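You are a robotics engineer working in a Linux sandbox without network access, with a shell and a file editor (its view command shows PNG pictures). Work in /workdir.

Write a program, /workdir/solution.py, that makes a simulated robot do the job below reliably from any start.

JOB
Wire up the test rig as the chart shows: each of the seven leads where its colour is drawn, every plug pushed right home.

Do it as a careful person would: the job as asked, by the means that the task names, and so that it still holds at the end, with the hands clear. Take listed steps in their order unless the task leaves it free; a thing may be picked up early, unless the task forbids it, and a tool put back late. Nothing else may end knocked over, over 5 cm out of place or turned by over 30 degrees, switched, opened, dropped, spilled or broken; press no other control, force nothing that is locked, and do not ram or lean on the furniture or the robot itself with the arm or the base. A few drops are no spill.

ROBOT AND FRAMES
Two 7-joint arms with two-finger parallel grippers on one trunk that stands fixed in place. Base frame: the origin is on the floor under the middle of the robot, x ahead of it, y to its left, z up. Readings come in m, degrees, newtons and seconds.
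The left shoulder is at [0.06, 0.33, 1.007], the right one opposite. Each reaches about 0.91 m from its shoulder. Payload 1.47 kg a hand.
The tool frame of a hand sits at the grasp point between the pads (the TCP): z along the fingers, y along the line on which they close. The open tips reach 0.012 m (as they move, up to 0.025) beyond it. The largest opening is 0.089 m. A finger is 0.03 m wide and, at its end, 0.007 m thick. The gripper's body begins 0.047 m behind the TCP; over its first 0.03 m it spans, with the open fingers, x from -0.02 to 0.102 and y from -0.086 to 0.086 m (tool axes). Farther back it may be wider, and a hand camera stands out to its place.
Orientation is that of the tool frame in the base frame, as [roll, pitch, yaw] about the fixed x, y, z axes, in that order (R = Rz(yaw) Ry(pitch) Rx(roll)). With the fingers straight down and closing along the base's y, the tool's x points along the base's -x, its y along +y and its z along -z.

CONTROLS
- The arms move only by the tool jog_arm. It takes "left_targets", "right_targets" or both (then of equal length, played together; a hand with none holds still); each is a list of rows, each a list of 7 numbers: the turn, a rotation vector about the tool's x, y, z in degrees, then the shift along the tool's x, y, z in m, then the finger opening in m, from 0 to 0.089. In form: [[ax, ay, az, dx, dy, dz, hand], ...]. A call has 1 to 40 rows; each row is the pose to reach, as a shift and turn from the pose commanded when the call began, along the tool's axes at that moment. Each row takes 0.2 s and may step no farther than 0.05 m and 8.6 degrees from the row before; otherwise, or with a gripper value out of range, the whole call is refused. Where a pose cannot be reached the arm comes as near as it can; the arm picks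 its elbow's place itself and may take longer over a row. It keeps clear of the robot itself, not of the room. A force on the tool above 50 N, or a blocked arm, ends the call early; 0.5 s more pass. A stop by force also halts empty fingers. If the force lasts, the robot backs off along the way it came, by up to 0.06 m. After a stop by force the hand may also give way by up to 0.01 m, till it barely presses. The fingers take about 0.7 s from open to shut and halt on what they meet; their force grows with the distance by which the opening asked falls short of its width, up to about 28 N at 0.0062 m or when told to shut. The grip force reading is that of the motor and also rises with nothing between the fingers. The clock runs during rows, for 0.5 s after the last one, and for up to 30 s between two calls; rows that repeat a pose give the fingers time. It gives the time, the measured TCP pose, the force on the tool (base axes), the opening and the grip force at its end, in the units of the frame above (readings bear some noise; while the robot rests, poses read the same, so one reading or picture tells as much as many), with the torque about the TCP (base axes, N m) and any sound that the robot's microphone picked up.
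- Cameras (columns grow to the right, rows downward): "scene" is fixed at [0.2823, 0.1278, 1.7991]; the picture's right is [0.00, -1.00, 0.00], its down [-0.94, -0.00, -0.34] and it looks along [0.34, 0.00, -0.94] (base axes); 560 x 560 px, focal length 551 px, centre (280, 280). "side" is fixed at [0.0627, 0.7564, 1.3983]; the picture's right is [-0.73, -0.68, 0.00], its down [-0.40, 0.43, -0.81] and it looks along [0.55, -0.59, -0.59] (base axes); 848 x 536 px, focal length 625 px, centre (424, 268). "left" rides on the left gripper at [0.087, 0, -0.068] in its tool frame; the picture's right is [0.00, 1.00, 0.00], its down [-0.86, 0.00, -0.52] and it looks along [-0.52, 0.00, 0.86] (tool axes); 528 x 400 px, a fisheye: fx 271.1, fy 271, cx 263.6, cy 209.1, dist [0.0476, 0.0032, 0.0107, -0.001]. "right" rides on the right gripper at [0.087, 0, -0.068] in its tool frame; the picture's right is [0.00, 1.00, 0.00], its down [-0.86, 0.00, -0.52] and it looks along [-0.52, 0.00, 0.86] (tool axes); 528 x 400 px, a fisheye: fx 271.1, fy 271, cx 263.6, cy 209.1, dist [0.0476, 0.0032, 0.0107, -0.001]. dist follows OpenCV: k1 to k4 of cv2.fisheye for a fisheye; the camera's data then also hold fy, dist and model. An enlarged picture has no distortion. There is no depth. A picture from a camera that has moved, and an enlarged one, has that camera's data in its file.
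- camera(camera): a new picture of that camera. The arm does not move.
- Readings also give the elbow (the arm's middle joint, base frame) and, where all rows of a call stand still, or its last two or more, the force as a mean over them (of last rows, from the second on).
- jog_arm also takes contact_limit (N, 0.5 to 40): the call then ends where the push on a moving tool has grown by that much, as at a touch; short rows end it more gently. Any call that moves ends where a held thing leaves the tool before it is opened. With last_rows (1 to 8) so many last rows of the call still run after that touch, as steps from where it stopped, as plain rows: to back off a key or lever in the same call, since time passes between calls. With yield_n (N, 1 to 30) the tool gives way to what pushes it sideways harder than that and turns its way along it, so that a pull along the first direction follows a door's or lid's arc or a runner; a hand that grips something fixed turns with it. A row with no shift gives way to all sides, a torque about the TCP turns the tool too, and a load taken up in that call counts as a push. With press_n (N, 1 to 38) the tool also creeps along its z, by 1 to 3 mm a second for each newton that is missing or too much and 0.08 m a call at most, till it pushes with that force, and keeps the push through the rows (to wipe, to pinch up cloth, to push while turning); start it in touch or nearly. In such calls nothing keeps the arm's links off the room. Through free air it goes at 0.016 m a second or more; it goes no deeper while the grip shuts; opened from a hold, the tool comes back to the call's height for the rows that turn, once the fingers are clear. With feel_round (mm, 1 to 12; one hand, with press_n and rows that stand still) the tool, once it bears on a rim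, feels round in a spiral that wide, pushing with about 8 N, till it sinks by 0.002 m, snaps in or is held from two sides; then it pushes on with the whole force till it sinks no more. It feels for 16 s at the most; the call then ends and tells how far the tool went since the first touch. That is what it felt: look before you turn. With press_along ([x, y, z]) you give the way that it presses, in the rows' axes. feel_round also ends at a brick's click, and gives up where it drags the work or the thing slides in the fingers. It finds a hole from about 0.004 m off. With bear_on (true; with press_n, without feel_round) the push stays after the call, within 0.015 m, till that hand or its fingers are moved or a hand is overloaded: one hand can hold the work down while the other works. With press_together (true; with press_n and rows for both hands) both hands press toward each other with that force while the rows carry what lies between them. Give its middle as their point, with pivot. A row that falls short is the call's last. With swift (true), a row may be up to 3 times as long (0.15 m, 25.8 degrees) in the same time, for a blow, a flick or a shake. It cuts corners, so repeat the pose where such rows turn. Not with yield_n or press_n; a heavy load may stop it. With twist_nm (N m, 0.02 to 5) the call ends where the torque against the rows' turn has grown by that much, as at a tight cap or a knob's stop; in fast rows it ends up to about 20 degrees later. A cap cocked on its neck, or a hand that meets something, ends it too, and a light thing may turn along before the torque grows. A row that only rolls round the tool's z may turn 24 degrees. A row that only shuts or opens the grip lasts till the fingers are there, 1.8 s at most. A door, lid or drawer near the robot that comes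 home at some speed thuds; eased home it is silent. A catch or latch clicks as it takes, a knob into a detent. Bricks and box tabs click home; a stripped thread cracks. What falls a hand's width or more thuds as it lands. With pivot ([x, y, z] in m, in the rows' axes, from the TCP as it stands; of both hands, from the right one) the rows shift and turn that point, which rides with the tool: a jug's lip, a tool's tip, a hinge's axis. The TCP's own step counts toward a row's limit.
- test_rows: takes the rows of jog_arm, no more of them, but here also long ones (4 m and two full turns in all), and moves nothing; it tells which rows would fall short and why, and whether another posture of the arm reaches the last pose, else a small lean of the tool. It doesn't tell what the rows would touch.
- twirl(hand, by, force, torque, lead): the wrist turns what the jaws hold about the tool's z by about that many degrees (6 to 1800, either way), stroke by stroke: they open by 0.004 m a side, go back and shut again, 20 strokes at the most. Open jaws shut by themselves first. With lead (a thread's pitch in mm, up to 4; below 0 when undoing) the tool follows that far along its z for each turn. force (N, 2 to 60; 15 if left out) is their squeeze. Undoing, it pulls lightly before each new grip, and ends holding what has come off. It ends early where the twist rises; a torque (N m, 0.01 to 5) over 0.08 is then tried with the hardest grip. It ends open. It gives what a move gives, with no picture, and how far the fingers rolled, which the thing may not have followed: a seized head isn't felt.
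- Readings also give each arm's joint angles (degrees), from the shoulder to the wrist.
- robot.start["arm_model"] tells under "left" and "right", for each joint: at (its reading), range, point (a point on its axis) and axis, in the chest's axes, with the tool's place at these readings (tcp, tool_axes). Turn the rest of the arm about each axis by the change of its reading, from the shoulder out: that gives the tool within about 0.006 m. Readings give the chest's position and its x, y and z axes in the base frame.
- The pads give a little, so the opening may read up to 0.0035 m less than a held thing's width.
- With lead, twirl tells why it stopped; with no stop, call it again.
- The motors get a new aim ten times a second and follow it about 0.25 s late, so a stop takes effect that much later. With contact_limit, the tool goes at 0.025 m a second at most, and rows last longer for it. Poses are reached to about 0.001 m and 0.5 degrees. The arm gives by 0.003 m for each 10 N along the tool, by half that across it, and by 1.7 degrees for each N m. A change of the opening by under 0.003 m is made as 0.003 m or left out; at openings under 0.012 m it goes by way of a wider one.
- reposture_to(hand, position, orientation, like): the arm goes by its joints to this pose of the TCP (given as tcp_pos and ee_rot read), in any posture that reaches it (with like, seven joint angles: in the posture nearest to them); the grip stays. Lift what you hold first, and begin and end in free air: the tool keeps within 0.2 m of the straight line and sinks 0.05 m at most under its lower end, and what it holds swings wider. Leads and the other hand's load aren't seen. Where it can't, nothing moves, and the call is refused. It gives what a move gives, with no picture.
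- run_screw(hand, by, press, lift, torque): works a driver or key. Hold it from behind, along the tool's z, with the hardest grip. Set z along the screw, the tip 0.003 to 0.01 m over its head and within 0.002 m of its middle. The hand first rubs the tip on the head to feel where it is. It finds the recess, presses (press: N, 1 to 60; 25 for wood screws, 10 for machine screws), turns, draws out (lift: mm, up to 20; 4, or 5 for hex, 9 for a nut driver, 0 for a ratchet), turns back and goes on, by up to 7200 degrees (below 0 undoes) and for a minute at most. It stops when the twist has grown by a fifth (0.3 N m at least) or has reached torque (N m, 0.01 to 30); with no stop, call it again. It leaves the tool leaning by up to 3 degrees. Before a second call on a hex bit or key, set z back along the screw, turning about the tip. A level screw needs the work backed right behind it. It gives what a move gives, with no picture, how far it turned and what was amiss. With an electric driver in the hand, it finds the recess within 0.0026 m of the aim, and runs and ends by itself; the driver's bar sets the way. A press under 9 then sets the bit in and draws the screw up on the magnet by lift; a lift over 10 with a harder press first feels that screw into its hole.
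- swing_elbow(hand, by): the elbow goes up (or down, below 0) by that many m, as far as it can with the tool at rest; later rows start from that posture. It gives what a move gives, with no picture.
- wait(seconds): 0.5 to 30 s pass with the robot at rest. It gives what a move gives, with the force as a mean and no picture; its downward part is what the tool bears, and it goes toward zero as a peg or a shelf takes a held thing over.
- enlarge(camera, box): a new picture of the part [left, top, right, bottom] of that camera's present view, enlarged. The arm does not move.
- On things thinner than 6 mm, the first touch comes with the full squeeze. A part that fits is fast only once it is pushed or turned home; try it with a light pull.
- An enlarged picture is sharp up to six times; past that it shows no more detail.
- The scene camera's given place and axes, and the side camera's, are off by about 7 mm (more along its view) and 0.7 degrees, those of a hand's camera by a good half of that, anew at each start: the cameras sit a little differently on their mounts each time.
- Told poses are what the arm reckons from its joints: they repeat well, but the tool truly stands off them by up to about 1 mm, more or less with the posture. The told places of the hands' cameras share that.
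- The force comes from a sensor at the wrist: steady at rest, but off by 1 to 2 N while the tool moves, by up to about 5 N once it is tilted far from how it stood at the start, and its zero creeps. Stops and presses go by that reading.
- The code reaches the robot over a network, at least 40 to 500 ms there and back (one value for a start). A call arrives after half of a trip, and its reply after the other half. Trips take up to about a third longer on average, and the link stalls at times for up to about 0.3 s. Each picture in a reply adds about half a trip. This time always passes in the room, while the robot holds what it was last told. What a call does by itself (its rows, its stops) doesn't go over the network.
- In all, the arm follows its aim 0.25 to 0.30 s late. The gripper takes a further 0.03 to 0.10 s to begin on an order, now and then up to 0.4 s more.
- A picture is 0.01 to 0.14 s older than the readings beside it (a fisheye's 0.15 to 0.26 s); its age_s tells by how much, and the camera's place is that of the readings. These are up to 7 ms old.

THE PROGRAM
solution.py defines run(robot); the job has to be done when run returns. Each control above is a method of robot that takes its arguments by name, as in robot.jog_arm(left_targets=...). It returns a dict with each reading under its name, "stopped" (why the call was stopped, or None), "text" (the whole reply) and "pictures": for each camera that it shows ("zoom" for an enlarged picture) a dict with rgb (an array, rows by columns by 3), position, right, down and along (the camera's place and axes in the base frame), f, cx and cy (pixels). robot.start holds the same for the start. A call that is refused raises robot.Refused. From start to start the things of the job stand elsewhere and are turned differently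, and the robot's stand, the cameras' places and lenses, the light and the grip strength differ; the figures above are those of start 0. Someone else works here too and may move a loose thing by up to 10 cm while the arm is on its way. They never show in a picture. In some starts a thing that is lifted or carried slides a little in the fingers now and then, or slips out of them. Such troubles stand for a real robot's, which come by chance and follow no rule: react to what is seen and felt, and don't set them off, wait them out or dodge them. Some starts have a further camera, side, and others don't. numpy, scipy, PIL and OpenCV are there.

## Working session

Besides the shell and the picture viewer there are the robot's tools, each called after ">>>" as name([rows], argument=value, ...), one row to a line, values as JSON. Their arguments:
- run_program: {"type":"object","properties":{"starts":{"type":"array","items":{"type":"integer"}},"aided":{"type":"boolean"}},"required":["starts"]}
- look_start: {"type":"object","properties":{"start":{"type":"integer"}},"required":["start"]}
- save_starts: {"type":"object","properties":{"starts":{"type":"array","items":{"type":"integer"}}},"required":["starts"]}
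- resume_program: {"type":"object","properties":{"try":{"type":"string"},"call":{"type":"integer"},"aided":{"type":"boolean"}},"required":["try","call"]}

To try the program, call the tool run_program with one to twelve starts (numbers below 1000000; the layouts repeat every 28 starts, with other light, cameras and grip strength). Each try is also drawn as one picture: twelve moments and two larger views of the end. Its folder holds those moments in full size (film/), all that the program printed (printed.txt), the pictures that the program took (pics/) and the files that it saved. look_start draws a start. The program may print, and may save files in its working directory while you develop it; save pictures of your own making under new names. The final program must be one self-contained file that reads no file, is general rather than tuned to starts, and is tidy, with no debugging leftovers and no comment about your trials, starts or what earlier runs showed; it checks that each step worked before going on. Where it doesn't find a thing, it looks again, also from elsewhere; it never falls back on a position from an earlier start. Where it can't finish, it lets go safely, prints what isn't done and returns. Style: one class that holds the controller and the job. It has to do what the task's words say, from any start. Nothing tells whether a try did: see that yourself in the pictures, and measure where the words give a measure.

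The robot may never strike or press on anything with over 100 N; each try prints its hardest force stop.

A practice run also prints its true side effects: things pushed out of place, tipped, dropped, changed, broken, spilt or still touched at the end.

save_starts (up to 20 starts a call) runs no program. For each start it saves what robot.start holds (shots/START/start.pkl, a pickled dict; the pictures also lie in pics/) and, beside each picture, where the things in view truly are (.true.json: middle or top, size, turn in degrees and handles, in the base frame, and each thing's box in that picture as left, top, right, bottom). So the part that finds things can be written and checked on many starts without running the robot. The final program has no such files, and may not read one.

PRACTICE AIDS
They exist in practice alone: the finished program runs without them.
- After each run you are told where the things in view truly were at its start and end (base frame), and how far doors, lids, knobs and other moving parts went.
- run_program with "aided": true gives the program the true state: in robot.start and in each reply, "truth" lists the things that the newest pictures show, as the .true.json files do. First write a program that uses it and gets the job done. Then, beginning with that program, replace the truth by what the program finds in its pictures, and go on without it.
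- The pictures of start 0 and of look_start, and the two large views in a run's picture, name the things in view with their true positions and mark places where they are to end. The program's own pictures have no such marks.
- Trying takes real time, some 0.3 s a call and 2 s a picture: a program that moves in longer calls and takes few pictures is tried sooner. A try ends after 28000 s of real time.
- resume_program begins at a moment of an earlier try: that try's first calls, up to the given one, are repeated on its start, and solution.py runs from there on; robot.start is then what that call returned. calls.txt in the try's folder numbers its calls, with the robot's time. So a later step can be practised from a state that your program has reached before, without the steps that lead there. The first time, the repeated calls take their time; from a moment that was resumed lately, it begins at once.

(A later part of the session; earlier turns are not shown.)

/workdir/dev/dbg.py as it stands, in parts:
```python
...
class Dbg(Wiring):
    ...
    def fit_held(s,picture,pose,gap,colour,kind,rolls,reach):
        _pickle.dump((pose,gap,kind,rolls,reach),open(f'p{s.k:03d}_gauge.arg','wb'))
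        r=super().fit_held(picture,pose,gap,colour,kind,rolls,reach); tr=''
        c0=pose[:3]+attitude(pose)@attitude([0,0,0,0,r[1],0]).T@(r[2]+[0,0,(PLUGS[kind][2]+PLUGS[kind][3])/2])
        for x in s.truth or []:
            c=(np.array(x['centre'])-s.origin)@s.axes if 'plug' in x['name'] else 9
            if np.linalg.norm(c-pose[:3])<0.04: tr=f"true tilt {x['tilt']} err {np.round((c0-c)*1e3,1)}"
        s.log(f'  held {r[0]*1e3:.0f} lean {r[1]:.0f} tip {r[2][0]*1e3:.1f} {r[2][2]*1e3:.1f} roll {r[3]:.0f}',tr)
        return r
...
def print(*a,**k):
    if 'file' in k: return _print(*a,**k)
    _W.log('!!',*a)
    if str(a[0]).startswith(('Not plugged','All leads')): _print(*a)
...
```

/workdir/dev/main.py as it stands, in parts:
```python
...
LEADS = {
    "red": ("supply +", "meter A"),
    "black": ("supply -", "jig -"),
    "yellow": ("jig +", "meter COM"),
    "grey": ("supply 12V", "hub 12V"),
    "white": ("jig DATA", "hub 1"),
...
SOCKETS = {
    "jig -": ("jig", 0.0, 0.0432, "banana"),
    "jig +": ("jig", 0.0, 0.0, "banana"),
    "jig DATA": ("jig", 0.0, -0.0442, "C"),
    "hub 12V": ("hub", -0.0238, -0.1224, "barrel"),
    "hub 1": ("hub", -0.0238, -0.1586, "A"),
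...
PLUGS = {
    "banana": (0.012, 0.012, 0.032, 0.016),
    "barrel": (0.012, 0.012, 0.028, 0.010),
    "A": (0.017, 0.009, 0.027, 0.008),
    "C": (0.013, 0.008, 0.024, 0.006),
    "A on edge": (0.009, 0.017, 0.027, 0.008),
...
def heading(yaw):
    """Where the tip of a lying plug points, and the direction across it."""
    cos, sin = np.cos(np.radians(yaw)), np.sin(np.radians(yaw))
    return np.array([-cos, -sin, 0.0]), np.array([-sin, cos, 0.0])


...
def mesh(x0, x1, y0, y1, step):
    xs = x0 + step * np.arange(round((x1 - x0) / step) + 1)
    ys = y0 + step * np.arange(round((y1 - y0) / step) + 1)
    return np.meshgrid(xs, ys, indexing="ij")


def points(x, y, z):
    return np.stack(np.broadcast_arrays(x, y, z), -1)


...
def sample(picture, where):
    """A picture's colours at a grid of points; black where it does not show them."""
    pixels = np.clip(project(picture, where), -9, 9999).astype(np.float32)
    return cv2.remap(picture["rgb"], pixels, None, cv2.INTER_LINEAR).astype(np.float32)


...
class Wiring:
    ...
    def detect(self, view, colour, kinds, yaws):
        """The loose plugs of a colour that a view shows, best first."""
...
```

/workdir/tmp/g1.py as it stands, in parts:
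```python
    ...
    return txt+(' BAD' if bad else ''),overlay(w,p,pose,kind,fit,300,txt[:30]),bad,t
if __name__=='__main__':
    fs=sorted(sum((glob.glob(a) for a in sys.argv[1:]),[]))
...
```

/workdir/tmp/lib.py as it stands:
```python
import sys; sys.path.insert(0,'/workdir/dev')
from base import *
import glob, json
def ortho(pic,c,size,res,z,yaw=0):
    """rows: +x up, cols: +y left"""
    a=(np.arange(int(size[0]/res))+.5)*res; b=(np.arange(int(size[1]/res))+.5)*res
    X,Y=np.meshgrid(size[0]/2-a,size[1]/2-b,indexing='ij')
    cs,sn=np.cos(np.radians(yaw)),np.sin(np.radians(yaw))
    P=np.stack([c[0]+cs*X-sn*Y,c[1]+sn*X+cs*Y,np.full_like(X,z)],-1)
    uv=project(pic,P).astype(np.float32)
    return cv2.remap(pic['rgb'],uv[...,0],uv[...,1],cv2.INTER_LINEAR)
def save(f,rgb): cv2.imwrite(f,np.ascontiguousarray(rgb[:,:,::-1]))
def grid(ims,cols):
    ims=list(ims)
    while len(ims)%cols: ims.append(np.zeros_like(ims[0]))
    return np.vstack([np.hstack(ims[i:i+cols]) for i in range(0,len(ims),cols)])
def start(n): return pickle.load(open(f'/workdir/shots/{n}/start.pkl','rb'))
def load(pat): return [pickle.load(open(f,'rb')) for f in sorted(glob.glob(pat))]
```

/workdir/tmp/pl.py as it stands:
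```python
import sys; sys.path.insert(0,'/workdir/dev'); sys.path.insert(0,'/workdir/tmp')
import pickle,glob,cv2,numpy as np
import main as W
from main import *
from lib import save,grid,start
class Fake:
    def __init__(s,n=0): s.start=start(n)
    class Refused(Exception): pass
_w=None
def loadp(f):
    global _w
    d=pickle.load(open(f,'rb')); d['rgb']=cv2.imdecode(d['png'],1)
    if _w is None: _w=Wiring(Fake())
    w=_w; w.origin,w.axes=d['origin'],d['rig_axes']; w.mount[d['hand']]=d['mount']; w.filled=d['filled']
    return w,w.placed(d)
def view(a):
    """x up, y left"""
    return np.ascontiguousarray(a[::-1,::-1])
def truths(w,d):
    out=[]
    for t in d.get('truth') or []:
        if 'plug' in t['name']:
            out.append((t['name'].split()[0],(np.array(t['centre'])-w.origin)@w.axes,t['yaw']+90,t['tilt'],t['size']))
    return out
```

```bash
cd /workdir; for s in 1 3 5; do echo "--- $s"; grep -E '^==|PUSH|held|^!!|^>>' runs/035_start$s/log.txt | sed -E 's/ +/ /g; s/true tilt/tt/' | cut -c1-210; done
```

```text
--- 1
== red supply + call 42 real 80
>> take banana [ 47. 196. 0.] 12
 held 32 lean 60 tip -3.2 -42.7 roll 0 tt 1 err [-0.7 0.3 2.5]
 PUSH supply + OK (-1.0,-1.6)1.5:3 2.6:5 6.2:2 7.1:5 7.4:7 8.0:10 8.7:13 13.0:11* 13.0:14 | 12.1:3 12.1:8 12.1:10 12.1:13 12.1:18 | miss [-2.2 -2. ]
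== red meter A call 79 real 184
>> take banana [ 37. 228. 0.] 300
 held 37 lean 60 tip -6.0 -39.7 roll 0 tt 1 err [0. 0.4 1.9]
 PUSH meter A OK (-1.0,-1.0)2.9:5 7.0:3 7.6:5 8.7:9 9.1:11 10.1:15 12.9:12* 12.9:17 | 8.7:5 8.7:7 9.2:10 9.1:14 | miss [-1.1 -1.2]
== black supply - call 116 real 303
>> take banana [-20. 92. 0.] 20
>> take banana [-30. 125. 0.] 16
 held 30 lean 58 tip -7.2 -42.7 roll 0 tt 1 err [-0.6 -0.2 1.5]
 PUSH supply - OK (-0.9,-1.6)2.1:4 6.3:2 6.8:5 7.8:8 8.3:10 8.5:12 13.2:10* 13.3:13 | 11.0:4 10.9:7 10.8:10 10.8:15 | miss [-1.6 -1.6]
== black jig - call 171 real 399
>> take banana [-19. 78. 0.] 344
>> shift banana [-19. 78. 0.] 344
>> nudge banana [-19. 78. 0.] 344
>> take banana [-10. 93. 0.] 344
>> shift banana [-10. 93. 0.] 344
>> take banana [ 6. 144. 0.] 324
>> shift banana [ 6. 144. 0.] 324
>> take banana [ 2. 213. 0.] 316
 held 30 lean 52 tip -9.2 -37.7 roll 0 tt 7 err [-0.6 0.6 2.6]
 PUSH jig - OK (-0.8,-1.9)2.4:5 6.5:3 7.0:5 8.3:10 8.9:13 13.1:9* 13.1:13 | 6.1:5 6.0:11 5.9:15 | miss [-0.8 -1.7]
== grey supply 12V call 254 real 583
>> take barrel [ 66. 335. 0.] 16
>> take barrel [ 58. 369. 0.] 12
>> shift barrel [ 66. 335. 0.] 16
>> take barrel [ 0. 186. 0.] 16
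 held 32 lean 60 tip -3.7 -36.8 roll 0 tt 1 err [-0.9 -0. 1.4]
 PUSH supply 12V OK (-1.6,-1.5)0.3:5 0.6:7 1.7:8 2.4:11 3.1:14 7.3:11* 7.3:14 | 4.3:6 4.2:8 4.1:13 4.0:16 | miss [-3. -1.5]
== yellow jig + call 308 real 720
>> take banana [-59. 195. 0.] 8
 held 34 lean 58 tip -7.7 -42.7 roll 0 tt 1 err [-1. 0.2 1.8]
 PUSH jig + OK (-0.9,-1.6)2.9:5 6.5:3 7.6:8 8.4:10 9.1:13 13.3:9* 13.3:14 | 10.2:6 10.2:10 10.2:15 | miss [-1.1 -1.6]
== yellow meter COM call 343 real 815
>> take banana [-48. 203. 0.] 316
 held 35 lean 58 tip -6.5 -40.0 roll 0 tt 0 err [0.2 0.1 2.6]
 PUSH meter COM OK (-0.5,-1.2)-0.6:5 1.6:6 5.8:3 6.8:7 7.2:8 7.8:11 8.5:14 12.6:11* 12.7:15 | 7.1:5 7.0:7 7.0:12 6.9:15 | miss [-0.6 -1.2]
== grey hub 12V call 382 real 928
>> take barrel [ 58. 250. 0.] 292
 held 34 lean 60 tip -7.0 -35.5 roll 0 tt 1 err [-1.1 0.5 1.5]
 PUSH hub 12V OK (-1.5,-1.1)1.9:6 2.9:8 4.0:12 4.9:15 8.4:11* 8.4:17 | 3.5:8 3.5:12 3.3:15 | miss [-1.5 -0.9]
== white jig DATA call 441 real 1053
>> take C [ -49. -321. 0.] 0
>> shift C [ -49. -321. 0.] 0
>> take C [ -72. -348. 0.] 0
 held 18 lean 62 tip -4.0 -36.0 roll 0 tt 1 err [-1.2 0.5 -2.6]
 PUSH jig DATA FAIL (-0.5,0.0)2.7:7 2.7:10 2.7:13 3.1:16 3.9:18 6.7:17 8.7:18 8.7:20 8.7:24 | 3.6:5 3.6:9 3.7:11 3.7:13 3.7:17 3.7:19 3.8:23 3.8:25 | miss [0. 0.]
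 held 16 lean 66 tip -6.2 -37.0 roll 90 tt 3 err [-0.9 0.2 -4.8]
!! white to jig DATA: the plug sits badly in the fingers
>> take C on edge [ -46. -287. 0.] 300
>> nudge C on edge [ -46. -287. 0.] 300
>> take C on edge [ -73. -348. 0.] 12
>> nudge C on edge [ -73. -348. 0.] 12
>> take C on edge [ -47. -289. 0.] 300
>> shift C on edge [ -47. -289. 0.] 300
>> take A on edge [ -73. -305. 0.] 308
>> take C on edge [ -86. -348. 0.] 12
>> nudge A on edge [ -73. -305. 0.] 308
== white jig DATA call 569 real 1482
>> take C on edge [ -87. -349. 0.] 12
>> nudge C on edge [ -87. -349. 0.] 12
>> take C on edge [ -75. -299. 0.] 316
>> take C on edge [ -84. -351. 0.] 16
>> nudge C on edge [ -75. -299. 0.] 316
>> take C on edge [ -75. -300. 0.] 312
>> shift C on edge [ -75. -300. 0.] 312
>> take C on edge [ -45. -298. 0.] 308
>> shift C on edge [ -45. -298. 0.] 308
>> take A on edge [ -72. -320. 0.] 308
>> take C on edge [ -87. -365. 0.] 12
>> nudge A on edge [ -72. -320. 0.] 308
>> take C on edge [ -85. -364. 0.] 8
>> nudge C on edge [ -85. -364. 0.] 8
== white jig DATA call 665 real 1773
>> take C on edge [ -85. -367. 0.] 12
>> nudge C on edge [ -85. -367. 0.] 12
>> take C on edge [ -85. -371. 0.] 16
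>> nudge C on edge [ -85. -371. 0.] 16
>> take C on edge [ -90. -355. 0.] 4
>> shift C on edge [ -90. -355. 0.] 4
>> take C on edge [-108. -329. 0.] 4
>> shift C on edge [-108. -329. 0.] 4
>> take C on edge [ -74. -344. 0.] 4
>> nudge C on edge [ -74. -344. 0.] 4
>> take C on edge [ -76. -346. 0.] 8
>> nudge C on edge [ -76. -346. 0.] 8
== white hub 1 call 773 real 2185
>> take A [ -64. -310. 0.] 288
 held 17 lean 62 tip -15.2 -27.2 roll 0 tt 2 err [-11.4 -2. 6.9]
!! white to hub 1: the plug sits badly in the fingers
>> take A [ -57. -307. 0.] 304
 held 16 lean 68 tip -4.7 -37.8 roll 90 tt 7 err [-0.9 0.3 -1.7]
 PUSH hub 1 FAIL (0.1,-0.5)1.6:8 (-0.9,0.1)1.6:7 (1.1,0.1)1.6:7 miss [0. 0.]
--- 3
== red supply + call 49 real 97
>> take banana [ 40. 175. 0.] 328
 held 35 lean 62 tip -6.7 -43.0 roll 0 tt 1 err [-1.8 -0.4 0.7]
 PUSH supply + FAIL (-0.9,-0.1)-0.4:10 (-2.2,-0.6)3.1:3 4.3:6 7.9:3 8.4:7 9.2:12 9.3:14 9.6:18 10.0:21 | miss [0. 0.]
 held 36 lean 60 tip -7.2 -43.0 roll 0 tt 1 err [-1.1 0.3 0.6]
 PUSH supply + OK (-0.9,-0.7)4.6:5 8.4:3 8.9:6 9.8:9 10.2:12 15.1:8* 15.2:13 | 10.6:6 10.5:9 10.7:14 | miss [-1.4 -0.8]
== red meter A call 98 real 246
>> take banana [ 47. 196. 0.] 288
>> shift banana [ 47. 196. 0.] 288
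>> take banana [ 1. 199. 0.] 300
 held 37 lean 60 tip -7.2 -43.5 roll 0 tt 1 err [-0.6 -0.5 1.4]
 PUSH meter A OK (-0.9,-0.7)4.2:5 8.1:3 8.6:6 9.4:9 9.8:10 10.3:13 15.0:10* 14.9:14 | 11.4:3 11.4:7 11.4:10 11.3:15 | miss [-0.9 -0.4]
== black supply - call 152 real 375
>> take banana [68. 92. 0.] 16
>> take banana [ 59. 125. 0.] 16
 held 28 lean 62 tip -6.7 -42.7 roll 0 tt 0 err [-1.5 0.5 0.4]
 PUSH supply - FAIL (-2.2,-0.4)3.4:4 4.5:6 7.8:3 8.2:8 8.5:12 8.8:14 9.0:18 9.1:21 9.2:25 | miss [-0.9 -0.4]
 held 29 lean 58 tip -7.5 -41.2 roll 0 tt 0 err [-2. 0.4 1.2]
 PUSH supply - OK (-0.9,-0.5)3.4:6 7.4:4 7.9:7 8.6:10 9.5:13 10.0:15 14.0:11* 14.0:17 | 8.3:6 8.3:9 8.3:13 | miss [-1.3 -0.6]
== black jig - call 222 real 508
>> take banana [69. 82. 0.] 352
>> shift banana [69. 82. 0.] 352
>> take banana [ 1. 144. 0.] 320
>> shift banana [ 1. 144. 0.] 320
>> take banana [ 4. 142. 0.] 328
>> nudge banana [ 4. 142. 0.] 328
>> take banana [-20. 158. 0.] 328
 held 27 lean 58 tip -7.7 -42.2 roll 0 tt 0 err [-1.4 -0.3 0.8]
 PUSH jig - OK (-0.9,-0.8)3.3:6 7.6:3 8.7:7 9.5:10 10.6:14 14.5:10* 14.5:16 | 9.9:5 9.8:12 9.8:17 | miss [-1.1 -0.9]
== grey supply 12V call 305 real 695
>> take barrel [ 63. 344. 0.] 28
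>> take barrel [ 48. 376. 0.] 24
>> shift barrel [ 63. 344. 0.] 28
>> take barrel [ -1. 170. 0.] 28
 held 35 lean 62 tip -6.5 -37.5 roll 0 tt 1 err [-1.5 0.5 0.3]
 PUSH supply 12V OK (-1.7,-0.8)1.7:5 3.3:7 3.7:9 4.3:12 5.1:15 8.9:13* 8.9:18 | 5.7:6 5.6:9 5.6:11 5.4:16 | miss [-1.7 -0.4]
== yellow jig + call 358 real 841
>> take banana [-41. 260. 0.] 356
 held 34 lean 60 tip -7.5 -43.5 roll 0 tt 1 err [-1.9 0.3 0.6]
 PUSH jig + OK (-1.4,-0.4)4.7:6 8.3:3 9.1:7 10.2:11 11.0:14 15.1:9* 15.2:16 | 11.7:6 11.5:12 11.5:17 | miss [-1.4 -0.6]
== yellow meter COM call 393 real 948
>> take banana [ 7. 226. 0.] 304
 held 34 lean 58 tip -8.0 -43.8 roll 0 tt 0 err [-1.8 0.4 1.5]
 PUSH meter COM OK (-0.3,-0.7)3.7:5 7.5:3 8.1:6 8.9:8 9.5:11 9.8:13 14.4:10* 14.3:13 14.3:18 | 12.7:3 12.6:6 12.5:10 12.5:13 12.4:17 | miss [-1. -0.5]
== grey hub 12V call 432 real 1073
>> take barrel [60. 94. 0.] 308
>> shift barrel [60. 94. 0.] 308
>> take barrel [ 28. 155. 0.] 312
>> shift barrel [ 28. 155. 0.] 312
>> take barrel [ 19. 172. 0.] 308
>> nudge barrel [ 19. 172. 0.] 308
>> take barrel [ 23. 170. 0.] 308
>> nudge barrel [ 23. 170. 0.] 308
>> take barrel [ 25. 170. 0.] 308
>> shift barrel [ 25. 170. 0.] 308
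>> take barrel [ 25. 166. 0.] 308
>> shift barrel [ 25. 166. 0.] 308
>> lay_anew supply 12V
 held 29 lean 58 tip -13.0 -39.5 roll 0 tt 2 err [-1.8 -0.4 0.5]
 PUSH supply 12V OK (-0.8,-0.3)1.4:6 1.6:7 3.4:10 3.9:13 8.4:10* 8.4:16 | 7.5:6 7.5:8 7.5:14 | miss [-1. -0.1]
== grey hub 12V call 574 real 1534
>> take barrel [-79. 195. 0.] 352
 held 32 lean 60 tip -7.2 -37.0 roll 0 tt 1 err [-1.6 -0.3 1.3]
 PUSH hub 12V FAIL (-0.7,-0.6)0.1:0 (-0.8,-0.1)-4.5:0 (2.6,-0.4)-9.1:0 (-0.2,-2.3)-13.8:0 (0.2,1.0)-18.3:0 (1.3,-1.3)-23.0:0 (1.5,1.2)-27.5:0 (-1.7,-1.4)-32.0:0 (-1.7,0.9)-36.7:0 (3.3,-1.5)-41.9:0 (3.2,1.0)-46.
 held 32 lean 60 tip -6.5 -36.8 roll 0 tt 1 err [-0.9 -0.6 1.2]
 PUSH hub 12V OK (-0.8,-0.4)1.6:5 3.4:8 4.2:11 4.6:14 8.8:10* 8.8:15 | 5.4:4 5.4:7 5.3:13 5.3:16 | miss [-0.7 -0.3]
== white jig DATA call 636 real 1730
>> take C [ 16. -332. 0.] 28
>> shift C [ 16. -332. 0.] 28
>> take C [ -43. -344. 0.] 28
 held 16 lean 60 tip -5.7 -31.2 roll 0 tt 1 err [-1.7 -0.5 0.2]
 PUSH jig DATA OK (-0.2,-0.1)-0.1:9 (-0.7,0.3)0.2:8 (0.6,0.3)0.2:8 (-0.7,-0.3)0.8:7 2.0:10 2.6:12 5.1:13* | -0.2:4 0.0:8 1.2:9 1.2:12 1.1:16 | miss [-1. -0.5]
== white hub 1 call 688 real 1940
>> take A [ 6. -298. 0.] 80
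 held 29 lean 66 tip -2.0 -38.5 roll 0 tt 7 err [ 0.6 -0.4 -1.2]
 PUSH hub 1 FAIL (-1.9,-0.1)3.9:6 3.9:11 3.9:16 4.0:20 4.7:24 | miss [-1. -0.5]
 held 18 lean 54 tip -8.0 -36.0 roll 0 tt 10 err [-2.1 -0.9 -0. ]
 PUSH hub 1 OK (-1.3,-0.3)2.8:8 4.6:10 5.2:13 9.5:10* 9.4:15 | 3.4:7 3.3:10 3.3:16 | miss [-1.6 -0.7]
== green purple phone call 751 real 2121
>> take C [ -55. -452. 0.] 336
>> shift C [ -55. -452. 0.] 336
>> take C [ -2. -349. 0.] 316
 held 24 lean 60 tip -5.0 -27.5 roll 0 
 PUSH purple phone OK (-1.4,-0.5)0.7:6 1.1:8 2.2:10 2.9:13 4.5:10* 6.5:14 | -4.7:3 -4.8:7 -4.9:10 -4.9:14 | miss [-3.3 -0.1]
== green hub 2 call 804 real 2292
>> take A on edge [ 0. -338. 0.] 60
 held 29 lean 60 tip -10.0 -33.5 roll 90 
 PUSH hub 2 FAIL (-1.6,-0.5)-1.0:12 (-2.1,-0.5)-1.1:12 (0.8,-1.4)1.6:7 2.6:9 3.5:13 4.6:16 4.8:20 5.0:26 | miss [-3.3 -0.1]
--- 5
== red supply + call 39 real 75
>> take banana [-60. 185. 0.] 8
 held 35 lean 60 tip -5.2 -42.7 roll 0 tt 0 err [ 0.4 0.4 -0. ]
 PUSH supply + FAIL (-0.6,0.3)1.2:0 2.4:2 3.2:4 4.5:6 7.9:4 8.7:7 9.3:9 9.9:12 10.3:14 12.0:15 12.2:18 12.2:21 | 11.2:5 11.1:7 11.0:11 11.0:14 11.0:16 11.3:20 11.4:23 11.5:25 | miss [0. 0.]
 held 39 lean 58 tip -11.7 -43.0 roll 0 tt 1 err [0.5 0.5 0.5]
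 PUSH supply + OK (0.3,0.5)3.9:5 7.5:3 8.3:5 8.8:7 9.4:11 10.1:13 14.1:10* 14.1:13 14.0:17 | 11.6:5 11.6:7 11.7:11 11.6:14 | miss [-0.3 0.8]
== red meter A call 106 real 281
>> take banana [-34. 200. 0.] 300
 held 35 lean 60 tip -4.7 -44.0 roll 0 tt 1 err [ 1.2 -0.3 0.8]
 PUSH meter A OK (0.1,1.1)3.8:4 4.6:6 8.3:3 9.0:6 9.4:9 10.3:11 10.4:14 14.9:12* 14.8:14 | 11.8:4 11.7:6 11.7:9 11.6:11 11.7:14 | miss [-1. 0.9]
== black supply - call 145 real 370
>> take banana [20. 88. 0.] 4
>> take banana [ 20. 122. 0.] 0
 held 25 lean 58 tip -6.0 -43.8 roll 0 tt 0 err [ 0.1 -0.4 -1.4]
 PUSH supply - OK (-0.1,1.0)2.7:4 4.4:6 7.8:4 8.3:7 9.2:8 10.0:11 10.9:14 14.9:12* 14.8:15 | 13.3:3 13.2:5 13.3:9 13.2:12 13.2:16 | miss [-0.5 0.9]
== black jig - call 202 real 464
>> take banana [18. 82. 0.] 352
>> shift banana [18. 82. 0.] 352
>> nudge banana [18. 82. 0.] 352
>> take banana [-2. 98. 0.] 348
>> shift banana [-2. 98. 0.] 348
>> take banana [ 3. 153. 0.] 328
>> shift banana [ 3. 153. 0.] 328
>> take banana [ 2. 183. 0.] 320
 held 26 lean 60 tip -5.0 -44.0 roll 0 tt 1 err [ 1.4 -0.4 0.4]
 PUSH jig - OK (-0.1,0.8)3.9:5 7.3:3 9.1:5 10.1:9 10.7:11 11.2:14 15.4:10* 15.4:17 | 12.4:4 12.4:10 12.3:12 12.2:16 | miss [-0. 0.9]
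== grey supply 12V call 287 real 671
>> take barrel [ 26. 315. 0.] 8
 held 36 lean 60 tip -5.2 -37.2 roll 0 tt 1 err [0.4 0.2 0.1]
 PUSH supply 12V OK (-0.4,1.1)1.4:6 2.8:7 3.2:8 3.9:11 4.4:14 8.7:11* 8.7:14 | 5.4:5 5.4:7 5.4:8 5.0:13 4.8:15 | miss [-0.9 1.1]
== yellow jig + call 324 real 765
>> take banana [ 18. 222. 0.] 356
>> take banana [ 21. 246. 0.] 0
>> shift banana [ 18. 222. 0.] 356
>> take banana [ -1. 197. 0.] 356
 held 33 lean 58 tip -6.0 -42.7 roll 0 tt 0 err [0.4 0.4 0.1]
 PUSH jig + OK (0.3,1.0)3.6:5 8.4:3 8.9:6 9.4:8 10.3:12 11.0:15 15.2:12* 15.1:15 | 11.1:6 11.2:8 10.9:13 10.9:17 | miss [-0.1 1.2]
== yellow meter COM call 378 real 924
>> take banana [-14. 250. 0.] 296
 held 34 lean 60 tip -5.0 -44.2 roll 0 tt 0 err [0.6 0.3 0.5]
 PUSH meter COM OK (-0.6,1.3)3.8:4 4.4:5 8.7:4 8.9:6 9.6:8 10.2:11 10.7:13 10.8:15 14.9:14* | 13.0:3 13.0:6 13.0:8 13.0:12 13.0:14 | miss [-1. 1.8]
!! yellow to meter COM: the left hand did not arrive (out of reach)
== grey hub 12V call 420 real 1039
>> take barrel [ 20. 254. 0.] 296
 held 37 lean 58 tip -5.5 -38.2 roll 0 tt 1 err [1.1 0.6 0. ]
 PUSH hub 12V OK (-0.0,1.1)3.0:5 3.5:7 4.7:8 5.7:11 6.3:15 10.3:12* 10.2:15 | 7.2:3 7.1:8 7.0:11 7.0:15 | miss [-0. 1.2]
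== white jig DATA call 499 real 1190
>> take C [ 40. -306. 0.] 32
>> shift C [ 40. -306. 0.] 32
>> take C [ -44. -301. 0.] 20
>> shift C [ -44. -301. 0.] 20
>> take C [ -76. -342. 0.] 20
 held 11 lean 60 tip -6.7 -25.8 roll 0 tt 7 err [-2.2 -0.8 8. ]
!! white to jig DATA: the plug sits badly in the fingers
>> take C [ -76. -342. 0.] 12
 held 11 lean 74 tip -6.7 -27.2 roll 0 tt 7 err [-4. -1.4 9.2]
!! white to jig DATA: the plug sits badly in the fingers
>> nudge C [ -77. -340. 0.] 12
>> nudge C [-104. -348. 0.] 8
== white jig DATA call 611 real 1552
>> take A on edge [-112. -374. 0.] 16
>> nudge A on edge [-112. -374. 0.] 16
>> take A on edge [-110. -368. 0.] 16
>> nudge A on edge [-110. -368. 0.] 16
>> take A on edge [-112. -356. 0.] 12
>> shift A on edge [-112. -356. 0.] 12
>> take C [ -88. -329. 0.] 8
 held 11 lean 74 tip -6.5 -27.8 roll 0 tt 7 err [-4.5 -0.9 8.1]
!! white to jig DATA: the plug sits badly in the fingers
>> take C [ -88. -328. 0.] 8
 held 11 lean 72 tip -6.5 -27.2 roll 0 tt 7 err [-4.4 -1.5 8.1]
!! white to jig DATA: the plug sits badly in the fingers
>> shift C [ -88. -327. 0.] 8
== white jig DATA call 731 real 1956
>> take C [ -74. -360. 0.] 8
 held 11 lean 74 tip -6.5 -27.5 roll 0 tt 7 err [-4.1 -1.4 8.6]
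!! white to jig DATA: the plug sits badly in the fingers
>> take C [ -74. -359. 0.] 8
 held 11 lean 62 tip -8.2 -25.2 roll 0 tt 7 err [-3.1 -1.2 9.3]
!! white to jig DATA: the plug sits badly in the fingers
>> shift C [ -74. -359. 0.] 8
>> shift C [ -75. -330. 0.] 8
>> nudge C [ -75. -360. 0.] 8
>> nudge A on edge [-100. -365. 0.] 12
== white hub 1 call 845 real 2379
```

```bash
cd /workdir && cat > tmp/sm.py <<'EOF'
import sys,re
# one line per socket: tactics, failures
for f in sys.argv[1:]:
    print('---',f.split('/')[1]); line=''; prev=None; n0=0
    L=open(f).read().split('\n')
    for i,l in enumerate(L):
        if l.startswith('=='):
            m=re.match(r'== (\w+) (.*) call (\d+)',l); key=m.group(2)
            if key!=prev:
                if line: print(line[:W] if (W:=int(__import__('os').environ.get('W',260))) else line)
                line=f"{m.group(3)} {key}:"; prev=key
            else: line+=' =='
        elif l.startswith('>>'):
            ok=not any(x.startswith('   no way') for x in L[i+1:next((j for j in range(i+1,len(L)) if L[j].startswith(('>>','=='))),len(L))])
            m=re.match(r'>> (\w+) (.*) \[ *(\S+) +(\S+) .*\] (\S+)',l)
            if not m: line+=' ANEW'
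            elif ok: line+=f" {m.group(1)[0].upper()}{'e' if 'edge' in m.group(2) else ''}({m.group(3)[:-1]},{m.group(4)[:-1]},{m.group(5)})"
        elif 'PUSH' in l: line+=' ok' if ' OK ' in l else ' FAIL'
        elif l.startswith('!!'): line+=' !'+l.split(': ')[-1].replace('the ','')[:22]
        elif 'pop' in l: line+=' POP'
        elif 'thud' in l: line+=' THUD'
        elif re.search(r'stopped.*(force|block)',l) and 'contact' not in l and 'touch' not in l: line+=' STOP'
    print(line[:300])
EOF
python tmp/sm.py runs/035_start{2,9,10,11,12}/log.txt
```

```text
--- 035_start2
46 supply +: T(-75,154,356) STOP STOP STOP FAIL STOP STOP STOP ok
118 meter A: T(-44,187,316) STOP STOP STOP ok
157 supply -: S(33,102,16) T(15,134,40) STOP STOP STOP ok
215 jig -: S(-7,138,332) S(-38,150,328) T(-38,177,316) STOP STOP FAIL !plug sits badly in fin N(-44,174,288) N(-42,185,288) T(-38,200,280) STOP STOP STOP ok
352 supply 12V: S(15,317,16) S(4,348,348) T(-60,185,0) STOP STOP STOP FAIL STOP STOP FAIL STOP STOP FAIL !left hand did not arri THUD T(-55,210,0) STOP STOP STOP ok
538 jig +: S(3,233,348) T(-30,214,348) STOP STOP ok
610 meter COM: T(18,230,276) STOP STOP STOP ok
667 hub 12V: S(-2,92,344) T(-41,155,328) STOP STOP STOP ok
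763 jig DATA: Ne(-6,-309,344) S(-8,-322,344) S(11,-278,340) !something lies under f T(-46,-346,344) !plug sits badly in fin T(-46,-348,348) !plug sits badly in fin
--- 035_start9
46 supply +: T(-4,184,328) STOP STOP STOP ok
83 meter A: T(15,210,320) STOP STOP STOP ok
139 supply -: T(66,139,20) STOP STOP STOP ok
194 jig -: S(77,84,348) S(3,147,324) N(14,138,328) N(-8,151,328) T(-28,163,328) STOP STOP STOP ok
294 supply 12V: T(-6,320,0) STOP STOP STOP ok
331 jig +: T(-83,229,348) STOP STOP STOP ok
387 meter COM: T(-53,216,304) STOP STOP STOP ok
427 hub 12V: T(-5,242,304) STOP STOP STOP ok
490 jig DATA: T(49,-342,0) !plug sits badly in fin S(44,-344,4) !fingers shut on nothin S(62,-355,16) T(-60,-357,348) !plug sits badly in fin N(-60,-358,336) STOP N(-69,-356,332) == T(-77,-350,332) !plug sits badly in fin T(-77,-349,324) !plug sits badly in fin Ne(-72,-354,32) Ne(-69,-360,32) Se(-68
--- 035_start10
39 supply +: T(5,192,336) STOP STOP STOP ok
76 meter A: T(21,212,292) STOP STOP STOP ok
116 supply -: T(69,143,32) STOP STOP STOP ok
173 jig -: S(88,85,348) S(2,155,324) T(-22,177,324) STOP STOP STOP ok
244 supply 12V: T(34,336,16) STOP STOP STOP ok
284 jig +: T(-47,262,344) STOP STOP STOP ok
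322 meter COM: T(-21,237,296) STOP STOP STOP ok
367 hub 12V: T(36,265,292) STOP STOP STOP ok
446 jig DATA: T(-74,-324,348) !plug sits badly in fin T(-74,-326,348) !plug sits badly in fin S(-74,-327,340) S(-48,-351,324) N(-75,-348,320) N(-78,-354,324) == T(-81,-360,328) !plug sits badly in fin Ne(-80,-359,320) Ne(-80,-359,320) Se(-80,-361,320) Se(-60,-
798 hub 1: T(-79,-302,332)
--- 035_start11
46 supply +: T(-64,169,356) STOP STOP STOP ok
83 meter A: T(-48,206,308) STOP STOP STOP ok
120 supply -: T(32,120,8) STOP STOP STOP ok
177 jig -: N(37,80,352) S(16,97,348) S(4,153,328) T(1,185,320) STOP STOP STOP ok
261 supply 12V: S(57,318,32) T(0,170,32) STOP STOP STOP ok
317 jig +: T(-44,237,0) STOP STOP STOP ok
372 meter COM: T(-34,235,300) STOP STOP STOP ok
410 hub 12V: T(39,262,292) STOP STOP STOP ok
488 jig DATA: S(18,-304,32) T(-59,-344,24) STOP STOP STOP ok
542 hub 1: Ne(1,-280,64) S(19,-277,100) T(-88,-332,88) !plug sits badly in fin Ne(-87,-321,64) S(-79,-324,80) S(-43,-366,76) ANEW POP !plug sits badly in fin == T(-19,-460,64) STOP STOP STOP ok
701 purple phone: S(76,-481,348) T(-1,-378,348) STOP STOP STOP ok
761 hub 2: S(44,-369,36) T(9,-380,32) STOP STOP STOP ok
812 pink phone: S(-110,-284,4) T(-77,-365,40) STOP STOP STOP ok
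866 hub 3: S(-99,-224,336)
--- 035_start12
45 supply +: T(-61,148,4) STOP STOP STOP ok
82 meter A: T(-62,180,320) STOP STOP STOP ok
122 supply -: S(34,84,16) T(20,117,40) STOP STOP FAIL STOP STOP STOP ok
219 jig -: S(15,111,332) S(-15,162,324) T(-66,175,316) STOP STOP STOP ok
291 supply 12V: T(-73,313,0) STOP STOP STOP ok
346 jig +: S(-48,211,0) T(-76,184,0) STOP STOP STOP ok
404 meter COM: T(-38,219,292) STOP STOP STOP ok
445 hub 12V: T(-22,170,336) FAIL !held thing left tool;  S(48,95,328) !fingers shut on nothin ANEW POP STOP !left hand did not arri == T(-25,105,64) STOP STOP STOP ok
588 jig DATA: S(-108,-305,348) T(-89,-344,20) !plug sits badly in fin T(-88,-342,24) !plug sits badly in fin S(-90,-342,24) Ne(-106,-282,12) Ne(-107,-281,12) == Ne(-108,-282,12) Ne(-108,-281,12) Se(-108,-280,8) Se(-90,-342,28) Ne(-61,-328,28) Ne(-62,-328,28) == Ne(-64,-326,28) Ne(-69,-330,28) Se(-66
```

```bash
cd /workdir && sed -i "s/        elif re.search(r'stopped.*$/        elif re.search(r'above 50|blocked',l): line+=' STOP'/" tmp/sm.py; grep -h -o 'stopped: [a-z ]*' runs/035_start*/log.txt | sort | uniq -c; cat tmp/ov.py; cat > tmp/wl.py <<'EOF'
import sys,glob,pickle
for f in sorted(glob.glob(sys.argv[1])):
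    if pickle.load(open(f,'rb'))['job'][0] in sys.argv[2:]: print(f)
EOF
python tmp/g1.py $(python tmp/wl.py 'runs/035_start*/p*_gauge.pkl' white) | cut -c1-100
```

```text
from pl import *
def overlay(w,p,pose,kind,fit,size=400,txt=''):
    score,lean,tip,roll=fit
    axes=attitude(pose)@attitude([0,0,0,0,lean,0]).T
    width,th,L,tl=PLUGS[kind]
    turn=Rotation.from_euler('z',roll,degrees=True)
    k=size/p['rgb'].shape[0]
    im=cv2.resize(p['rgb'],None,fx=k,fy=k,interpolation=cv2.INTER_AREA)[:,:,::-1].copy()
    for (a,b,z0,z1) in ((th,width,tl,tl+L),(TIPS[kind][1],TIPS[kind][0],0,tl)):
        P=turn.apply(list(product((-a/2,a/2),(-b/2,b/2),(z0,z1))))+tip
        px=project(p,pose[:3]+P@axes.T)*k
        for q in px: cv2.circle(im,(int(round(q[0])),int(round(q[1]))),1,(255,0,255),-1)
        h=cv2.convexHull(np.rint(px).astype(np.int32)); ov=im.copy(); cv2.polylines(ov,[h],True,(255,0,255),1); im=cv2.addWeighted(im,0.5,ov,0.5,0)
    cv2.putText(im,txt,(3,14),0,0.45,(0,255,0),1)
    return im
start1/p049 whi s18 l62.0 tip -4.0 -36.0 r0 | tilt 1 err -1.2 0.5 -2.6 BAD
start1/p050 whi s16 l66.0 tip -6.2 -37.0 r90 | tilt 3 err -0.9 0.2 -4.8 BAD
start1/p094 whi s17 l62.0 tip -15.2 -27.2 r0 | tilt 2 err -11.4 -2.0 6.9 BAD
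start1/p097 whi s16 l68.0 tip -4.7 -37.8 r90 | tilt 7 err -0.9 0.3 -1.7
start10/p041 whi s12 l74.0 tip -12.5 -25.2 r0 | tilt 1 err -10.7 -1.7 12.0 BAD
start10/p044 whi s12 l70.0 tip -12.5 -29.2 r0 | tilt 11 err -9.3 -2.2 6.8 BAD
start10/p063 whi s13 l62.0 tip -6.0 -31.2 r90 | tilt 2 err -0.3 0.4 2.2
start10/p094 whi s12 l70.0 tip -12.0 -25.2 r90 | tilt 5 err -8.4 -0.6 13.3 BAD
start10/p097 whi s12 l70.0 tip -13.2 -25.2 r90 | tilt 12 err -6.2 -1.0 14.6 BAD
start10/p100 whi s11 l66.0 tip -15.5 -29.2 r0 | tilt 1 err -13.0 -2.0 4.1 BAD
start11/p049 whi s14 l60.0 tip -6.2 -30.8 r0 | tilt 2 err -2.4 -0.7 1.5
start11/p056 whi s7 l64.0 tip -16.0 -29.5 r90 | tilt 1 err -7.9 -1.8 -2.5 BAD
start11/p063 whi s9 l74.0 tip -7.7 -29.2 r0 | tilt 1 err -0.3 0.4 12.4 BAD
start11/p066 whi s16 l62.0 tip -6.0 -34.2 r0 | tilt 1 err -2.5 -0.7 0.8 BAD
start12/p072 whi s9 l62.0 tip -11.2 -25.2 r0 | tilt 7 err -8.1 -1.6 7.3 BAD
start12/p076 whi s10 l80.0 tip -6.5 -31.5 r0 | tilt 8 err -6.5 -1.3 5.5 BAD
start2/p071 whi s8 l70.0 tip -11.0 -25.5 r0 | tilt 3 err -9.4 0.2 11.4 BAD
start2/p075 whi s12 l64.0 tip -8.7 -25.2 r0 | tilt 10 err -4.5 -0.3 11.0 BAD
start3/p067 whi s16 l60.0 tip -5.7 -31.2 r0 | tilt 1 err -1.7 -0.5 0.2
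start3/p070 whi s29 l66.0 tip -2.0 -38.5 r0 | tilt 7 err 0.6 -0.4 -1.2
start3/p071 whi s18 l54.0 tip -8.0 -36.0 r0 | tilt 10 err -2.1 -0.9 -0.0 BAD
start5/p051 whi s11 l60.0 tip -6.7 -25.8 r0 | tilt 7 err -2.2 -0.8 8.0 BAD
start5/p055 whi s11 l74.0 tip -6.7 -27.2 r0 | tilt 7 err -4.0 -1.4 9.2 BAD
start5/p074 whi s11 l74.0 tip -6.5 -27.8 r0 | tilt 7 err -4.5 -0.9 8.1 BAD
start5/p078 whi s11 l72.0 tip -6.5 -27.2 r0 | tilt 7 err -4.4 -1.5 8.1 BAD
start5/p085 whi s11 l74.0 tip -6.5 -27.5 r0 | tilt 7 err -4.1 -1.4 8.6 BAD
start5/p088 whi s11 l62.0 tip -8.2 -25.2 r0 | tilt 7 err -3.1 -1.2 9.3 BAD
start9/p046 whi s9 l70.0 tip -13.0 -25.2 r0 | tilt 0 err -10.3 -1.9 11.4 BAD
start9/p057 whi s9 l62.0 tip -14.7 -25.5 r0 | tilt 3 err -10.5 -1.5 9.9 BAD
start9/p066 whi s10 l84.0 tip -5.0 -28.5 r0 | tilt 9 err -3.2 0.1 9.8 BAD
start9/p070 whi s9 l62.0 tip -13.0 -25.5 r0 | tilt 23 err -5.8 -0.8 10.2 BAD
bad 26 of 31 time 1.594782660084386
```

View /workdir/tmp/m.png

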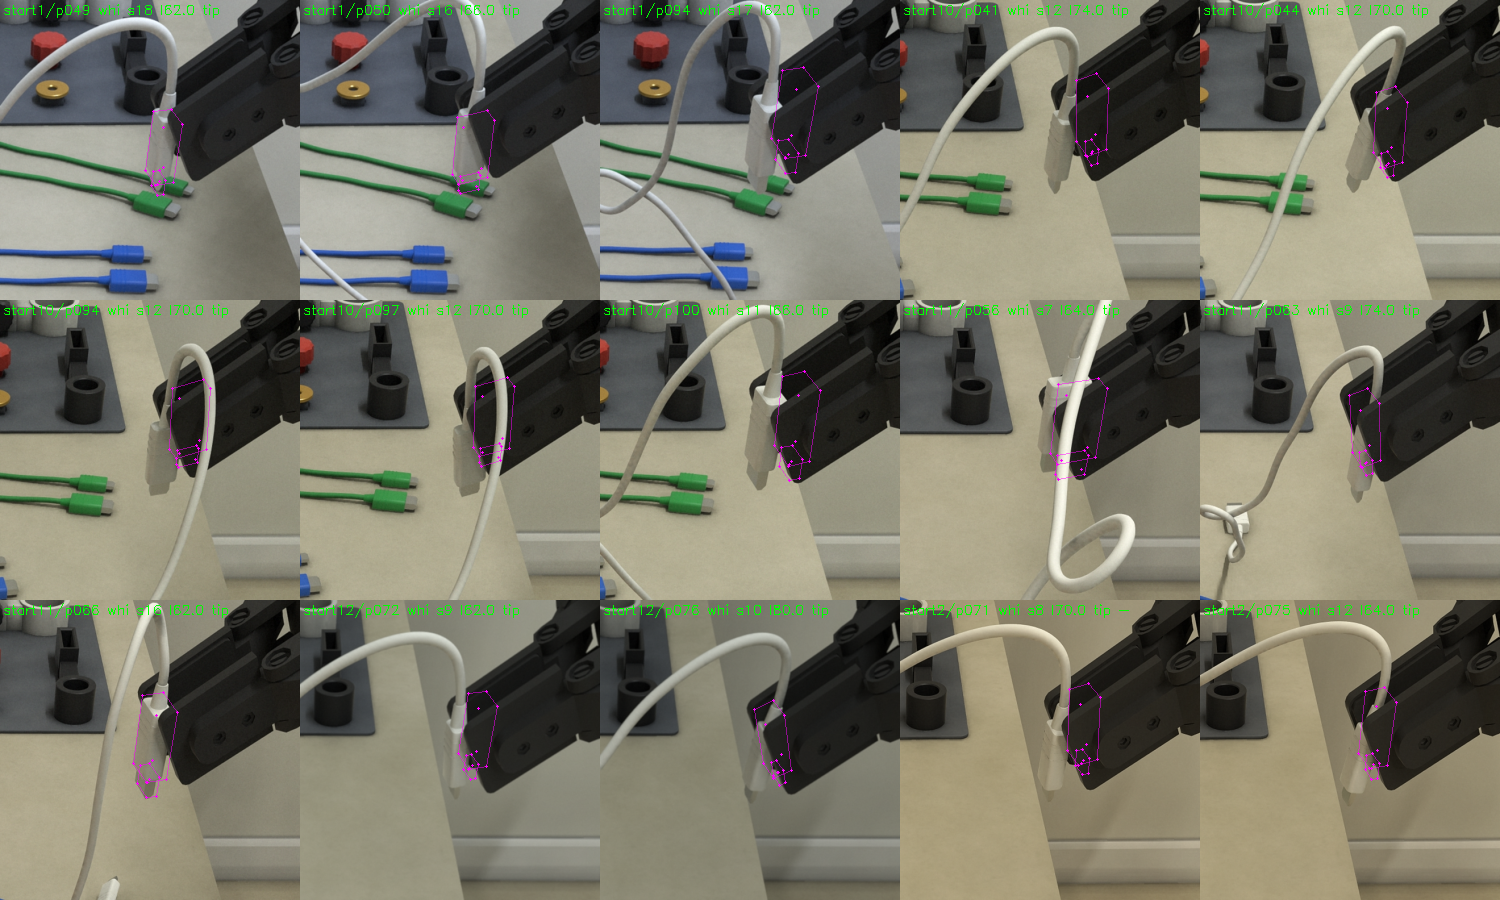

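```bash
cd /workdir && cat tmp/pl.py; cat > tmp/c1.py <<'EOF'
import sys
from pl import *
from multiprocessing import Pool
def one(f):
    w,p=loadp(f); colour=p['job'][0]
    if COLS and colour not in COLS: return None
    kinds={SOCKETS[n][3] for n in LEADS[colour] if n not in p['filled']}
    shapes=[s for s in PLUGS if s.split()[0] in kinds]
    view=w.view(p,p['about'],0.08,0.0005)
    found=[q for q in w.detect(view,colour,shapes,range(0,360,4)) if np.linalg.norm(q['place']-p['about'])<0.05]
    out=[]
    for t in p['truth'] or []:
        if t['name']!=colour+' plug': continue
        c=(np.array(t['centre'])-w.origin)@w.axes
        if c[2]>0.02 or np.linalg.norm((c-p['about'])[:2])>0.045: continue
        out.append((c,t))
    x,y=mesh(-0.045,0.045,-0.045,0.045,0.0003); im=sample(p,points(-x,-y,0.008)+p['about']*[1,1,0]).astype(np.uint8)[:,:,::-1].copy()
    px=lambda q:(int((0.045-(q[1]-p['about'][1]))/0.0003),int((0.045-(q[0]-p['about'][0]))/0.0003))
    for q in found:
        W_,_,L,_=PLUGS[q['kind']]; fw,sw=heading(q['yaw'])
        for a,b in ((1,1),(1,-1),(-1,-1),(-1,1)): cv2.circle(im,px(q['place']+a*L/2*fw+b*W_/2*sw),2,(255,0,255) if a>0 else (255,0,0),-1)
    txt=[]
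    for c,t in out:
        q=min(found,key=lambda q:np.linalg.norm(q['place']-c),default=None)
        if q is None or np.linalg.norm((q['place']-c)[:2])>0.015: txt.append(f"MISS z{c[2]*1e3:.0f} t{t['tilt']}"); continue
        fw,sw=heading(q['yaw']); e=q['place']+PLUGS[q['kind']][3]/2*fw-c
        txt.append(f"{q['kind'].replace(' on edge','e')} {q['score']:.2f} {e@fw*1e3:.1f} {e@sw*1e3:.1f} w{t['size'][0]*1e3:.0f} z{c[2]*1e3:.0f} t{t['tilt']}")
    for i,s in enumerate([f[14:-17]]+txt): cv2.putText(im,s,(2,12+13*i),0,0.42,(0,0,200),1)
    return f[9:-17],txt,im
if __name__=='__main__':
    COLS=sys.argv[2].split(','); fs=sorted(glob.glob(sys.argv[1]))
    with Pool(2) as P: R=[r for r in P.map(one,fs) if r]
    pickle.dump(R,open('/workdir/tmp/c1.pkl','wb')); print(len(R))
    seen=set(); ims=[]
    for n,t,im in R:
        k=n.split('/')[0]
        if sum(s[0]==k for s in seen)<2: seen.add((k,n)); ims.append(im); print(n,t)
    ims=ims[:20]
    while len(ims)%5: ims.append(ims[0]*0)
    cv2.imwrite('/workdir/tmp/m.png',np.vstack([np.hstack(ims[i:i+5]) for i in range(0,len(ims),5)]))
EOF
time python tmp/c1.py 'runs/035_start*/p*_look_closely.pkl' white
```

```text
import sys; sys.path.insert(0,'/workdir/dev'); sys.path.insert(0,'/workdir/tmp')
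import pickle,glob,cv2,numpy as np
import main as W
from main import *
from lib import save,grid,start
class Fake:
    def __init__(s,n=0): s.start=start(n)
    class Refused(Exception): pass
_w=None
def loadp(f):
    global _w
    d=pickle.load(open(f,'rb')); d['rgb']=cv2.imdecode(d['png'],1)
    if _w is None: _w=Wiring(Fake())
    w=_w; w.origin,w.axes=d['origin'],d['rig_axes']; w.mount[d['hand']]=d['mount']; w.filled=d['filled']
    return w,w.placed(d)
def view(a):
    """x up, y left"""
    return np.ascontiguousarray(a[::-1,::-1])
def truths(w,d):
    out=[]
    for t in d.get('truth') or []:
        if 'plug' in t['name']:
            out.append((t['name'].split()[0],(np.array(t['centre'])-w.origin)@w.axes,t['yaw']+90,t['tilt'],t['size']))
    return out
167
start1/p045 ['MISS z4 t90', 'MISS z4 t90']
start1/p047 ['MISS z4 t90']
start10/p040 ['MISS z5 t90', 'MISS z5 t90']
start10/p043 ['MISS z5 t90', 'MISS z7 t75']
start11/p045 ['MISS z4 t90', 'MISS z4 t90']
start11/p047 ['MISS z4 t90']
start12/p068 ['MISS z4 t90', 'MISS z4 t90']
start12/p070 ['MISS z4 t90']
start2/p064 ['MISS z4 t90', 'MISS z4 t90']
start2/p066 ['MISS z4 t90']
start3/p064 ['MISS z4 t90', 'MISS z4 t90']
start3/p066 ['MISS z4 t88']
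start5/p045 ['MISS z5 t90', 'MISS z5 t90']
start5/p047 ['MISS z6 t86']
start9/p045 ['MISS z3 t90', 'MISS z3 t90']
start9/p048 ['MISS z5 t90']
real	3m29.847s
user	6m40.681s
sys	0m1.742s
```

```bash
cd /workdir && python - <<'EOF'
s=open('tmp/c1.py').read()
s=s.replace("view=w.view(p,p['about']","raw=pickle.load(open(f,'rb')); raw['rgb']=p['rgb']; view=w.view(raw,p['about']")
s=s.replace("fs=sorted(glob.glob(sys.argv[1]))","""fs=[]; N=int(sys.argv[3]); skip=int(sys.argv[4]) if len(sys.argv)>4 else 0
    for d in sorted(glob.glob(sys.argv[1])): fs+=[f for f in sorted(glob.glob(d+'/p*_look_closely.pkl')) if pickle.load(open(f,'rb'))['job'][0] in COLS][skip:skip+N]""")
s=s.replace("<2: seen.add","<99: seen.add").replace("ims[:20]","ims[:25]")
open('tmp/c1.py','w').write(s)
EOF
time python tmp/c1.py 'runs/035_start*' white 3
```

```text
24
start1/p045 ['A 1.14 0.4 1.3 w17 z4 t90', 'C 1.06 3.9 1.8 w13 z4 t90']
start1/p047 ['A 1.14 -0.1 0.3 w17 z4 t90']
start1/p048 ['C 1.07 0.4 0.3 w13 z4 t90']
start10/p040 ['A 1.03 4.8 -0.7 w17 z5 t90', 'C 1.11 1.1 -1.1 w13 z5 t90']
start10/p043 ['C 0.82 -1.4 1.5 w17 z5 t90', 'C 1.12 1.5 -1.2 w13 z7 t75']
start10/p046 ['A 1.15 0.8 -1.1 w17 z5 t90', 'C 1.11 1.2 -1.4 w13 z8 t64']
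start11/p045 ['A 1.00 5.4 0.3 w17 z4 t90', 'C 1.06 3.4 0.2 w13 z4 t90']
start11/p047 ['A 1.05 3.3 0.8 w17 z4 t90']
start11/p048 ['C 1.07 1.9 0.4 w13 z4 t88']
start12/p068 ['A 1.04 1.9 0.4 w17 z4 t90', 'C 1.06 2.3 -0.0 w13 z4 t90']
start12/p070 ['A 1.15 -0.1 0.9 w17 z4 t90']
start12/p071 ['C 1.04 1.7 -0.1 w13 z4 t90']
start2/p064 ['C 0.78 -7.9 -1.8 w17 z4 t90', 'Ce 0.93 0.7 -2.3 w13 z4 t90']
start2/p066 ['C 1.12 -1.0 -0.8 w13 z4 t90']
start2/p068 ['C 0.85 -4.3 -2.0 w17 z4 t90']
start3/p064 ['C 0.82 13.2 -3.7 w17 z4 t90', 'C 1.06 3.9 0.5 w13 z4 t90']
start3/p066 ['C 1.10 2.3 0.3 w13 z4 t88']
start3/p069 ['A 1.12 -0.4 1.2 w17 z6 t83']
start5/p045 ['A 1.06 1.8 -0.3 w17 z5 t90', 'C 1.13 -1.4 -0.7 w13 z5 t90']
start5/p047 ['C 1.13 -0.8 -0.1 w13 z6 t86']
start5/p049 ['A 1.05 2.3 -1.3 w17 z5 t90']
start9/p045 ['A 0.99 3.6 1.0 w17 z3 t90', 'C 1.03 -1.5 1.0 w13 z3 t90']
start9/p048 ['C 0.80 4.0 1.1 w13 z5 t90']
start9/p049 ['A 1.19 -0.6 0.5 w17 z6 t72']
real	0m40.303s
user	1m15.496s
sys	0m0.492s
```

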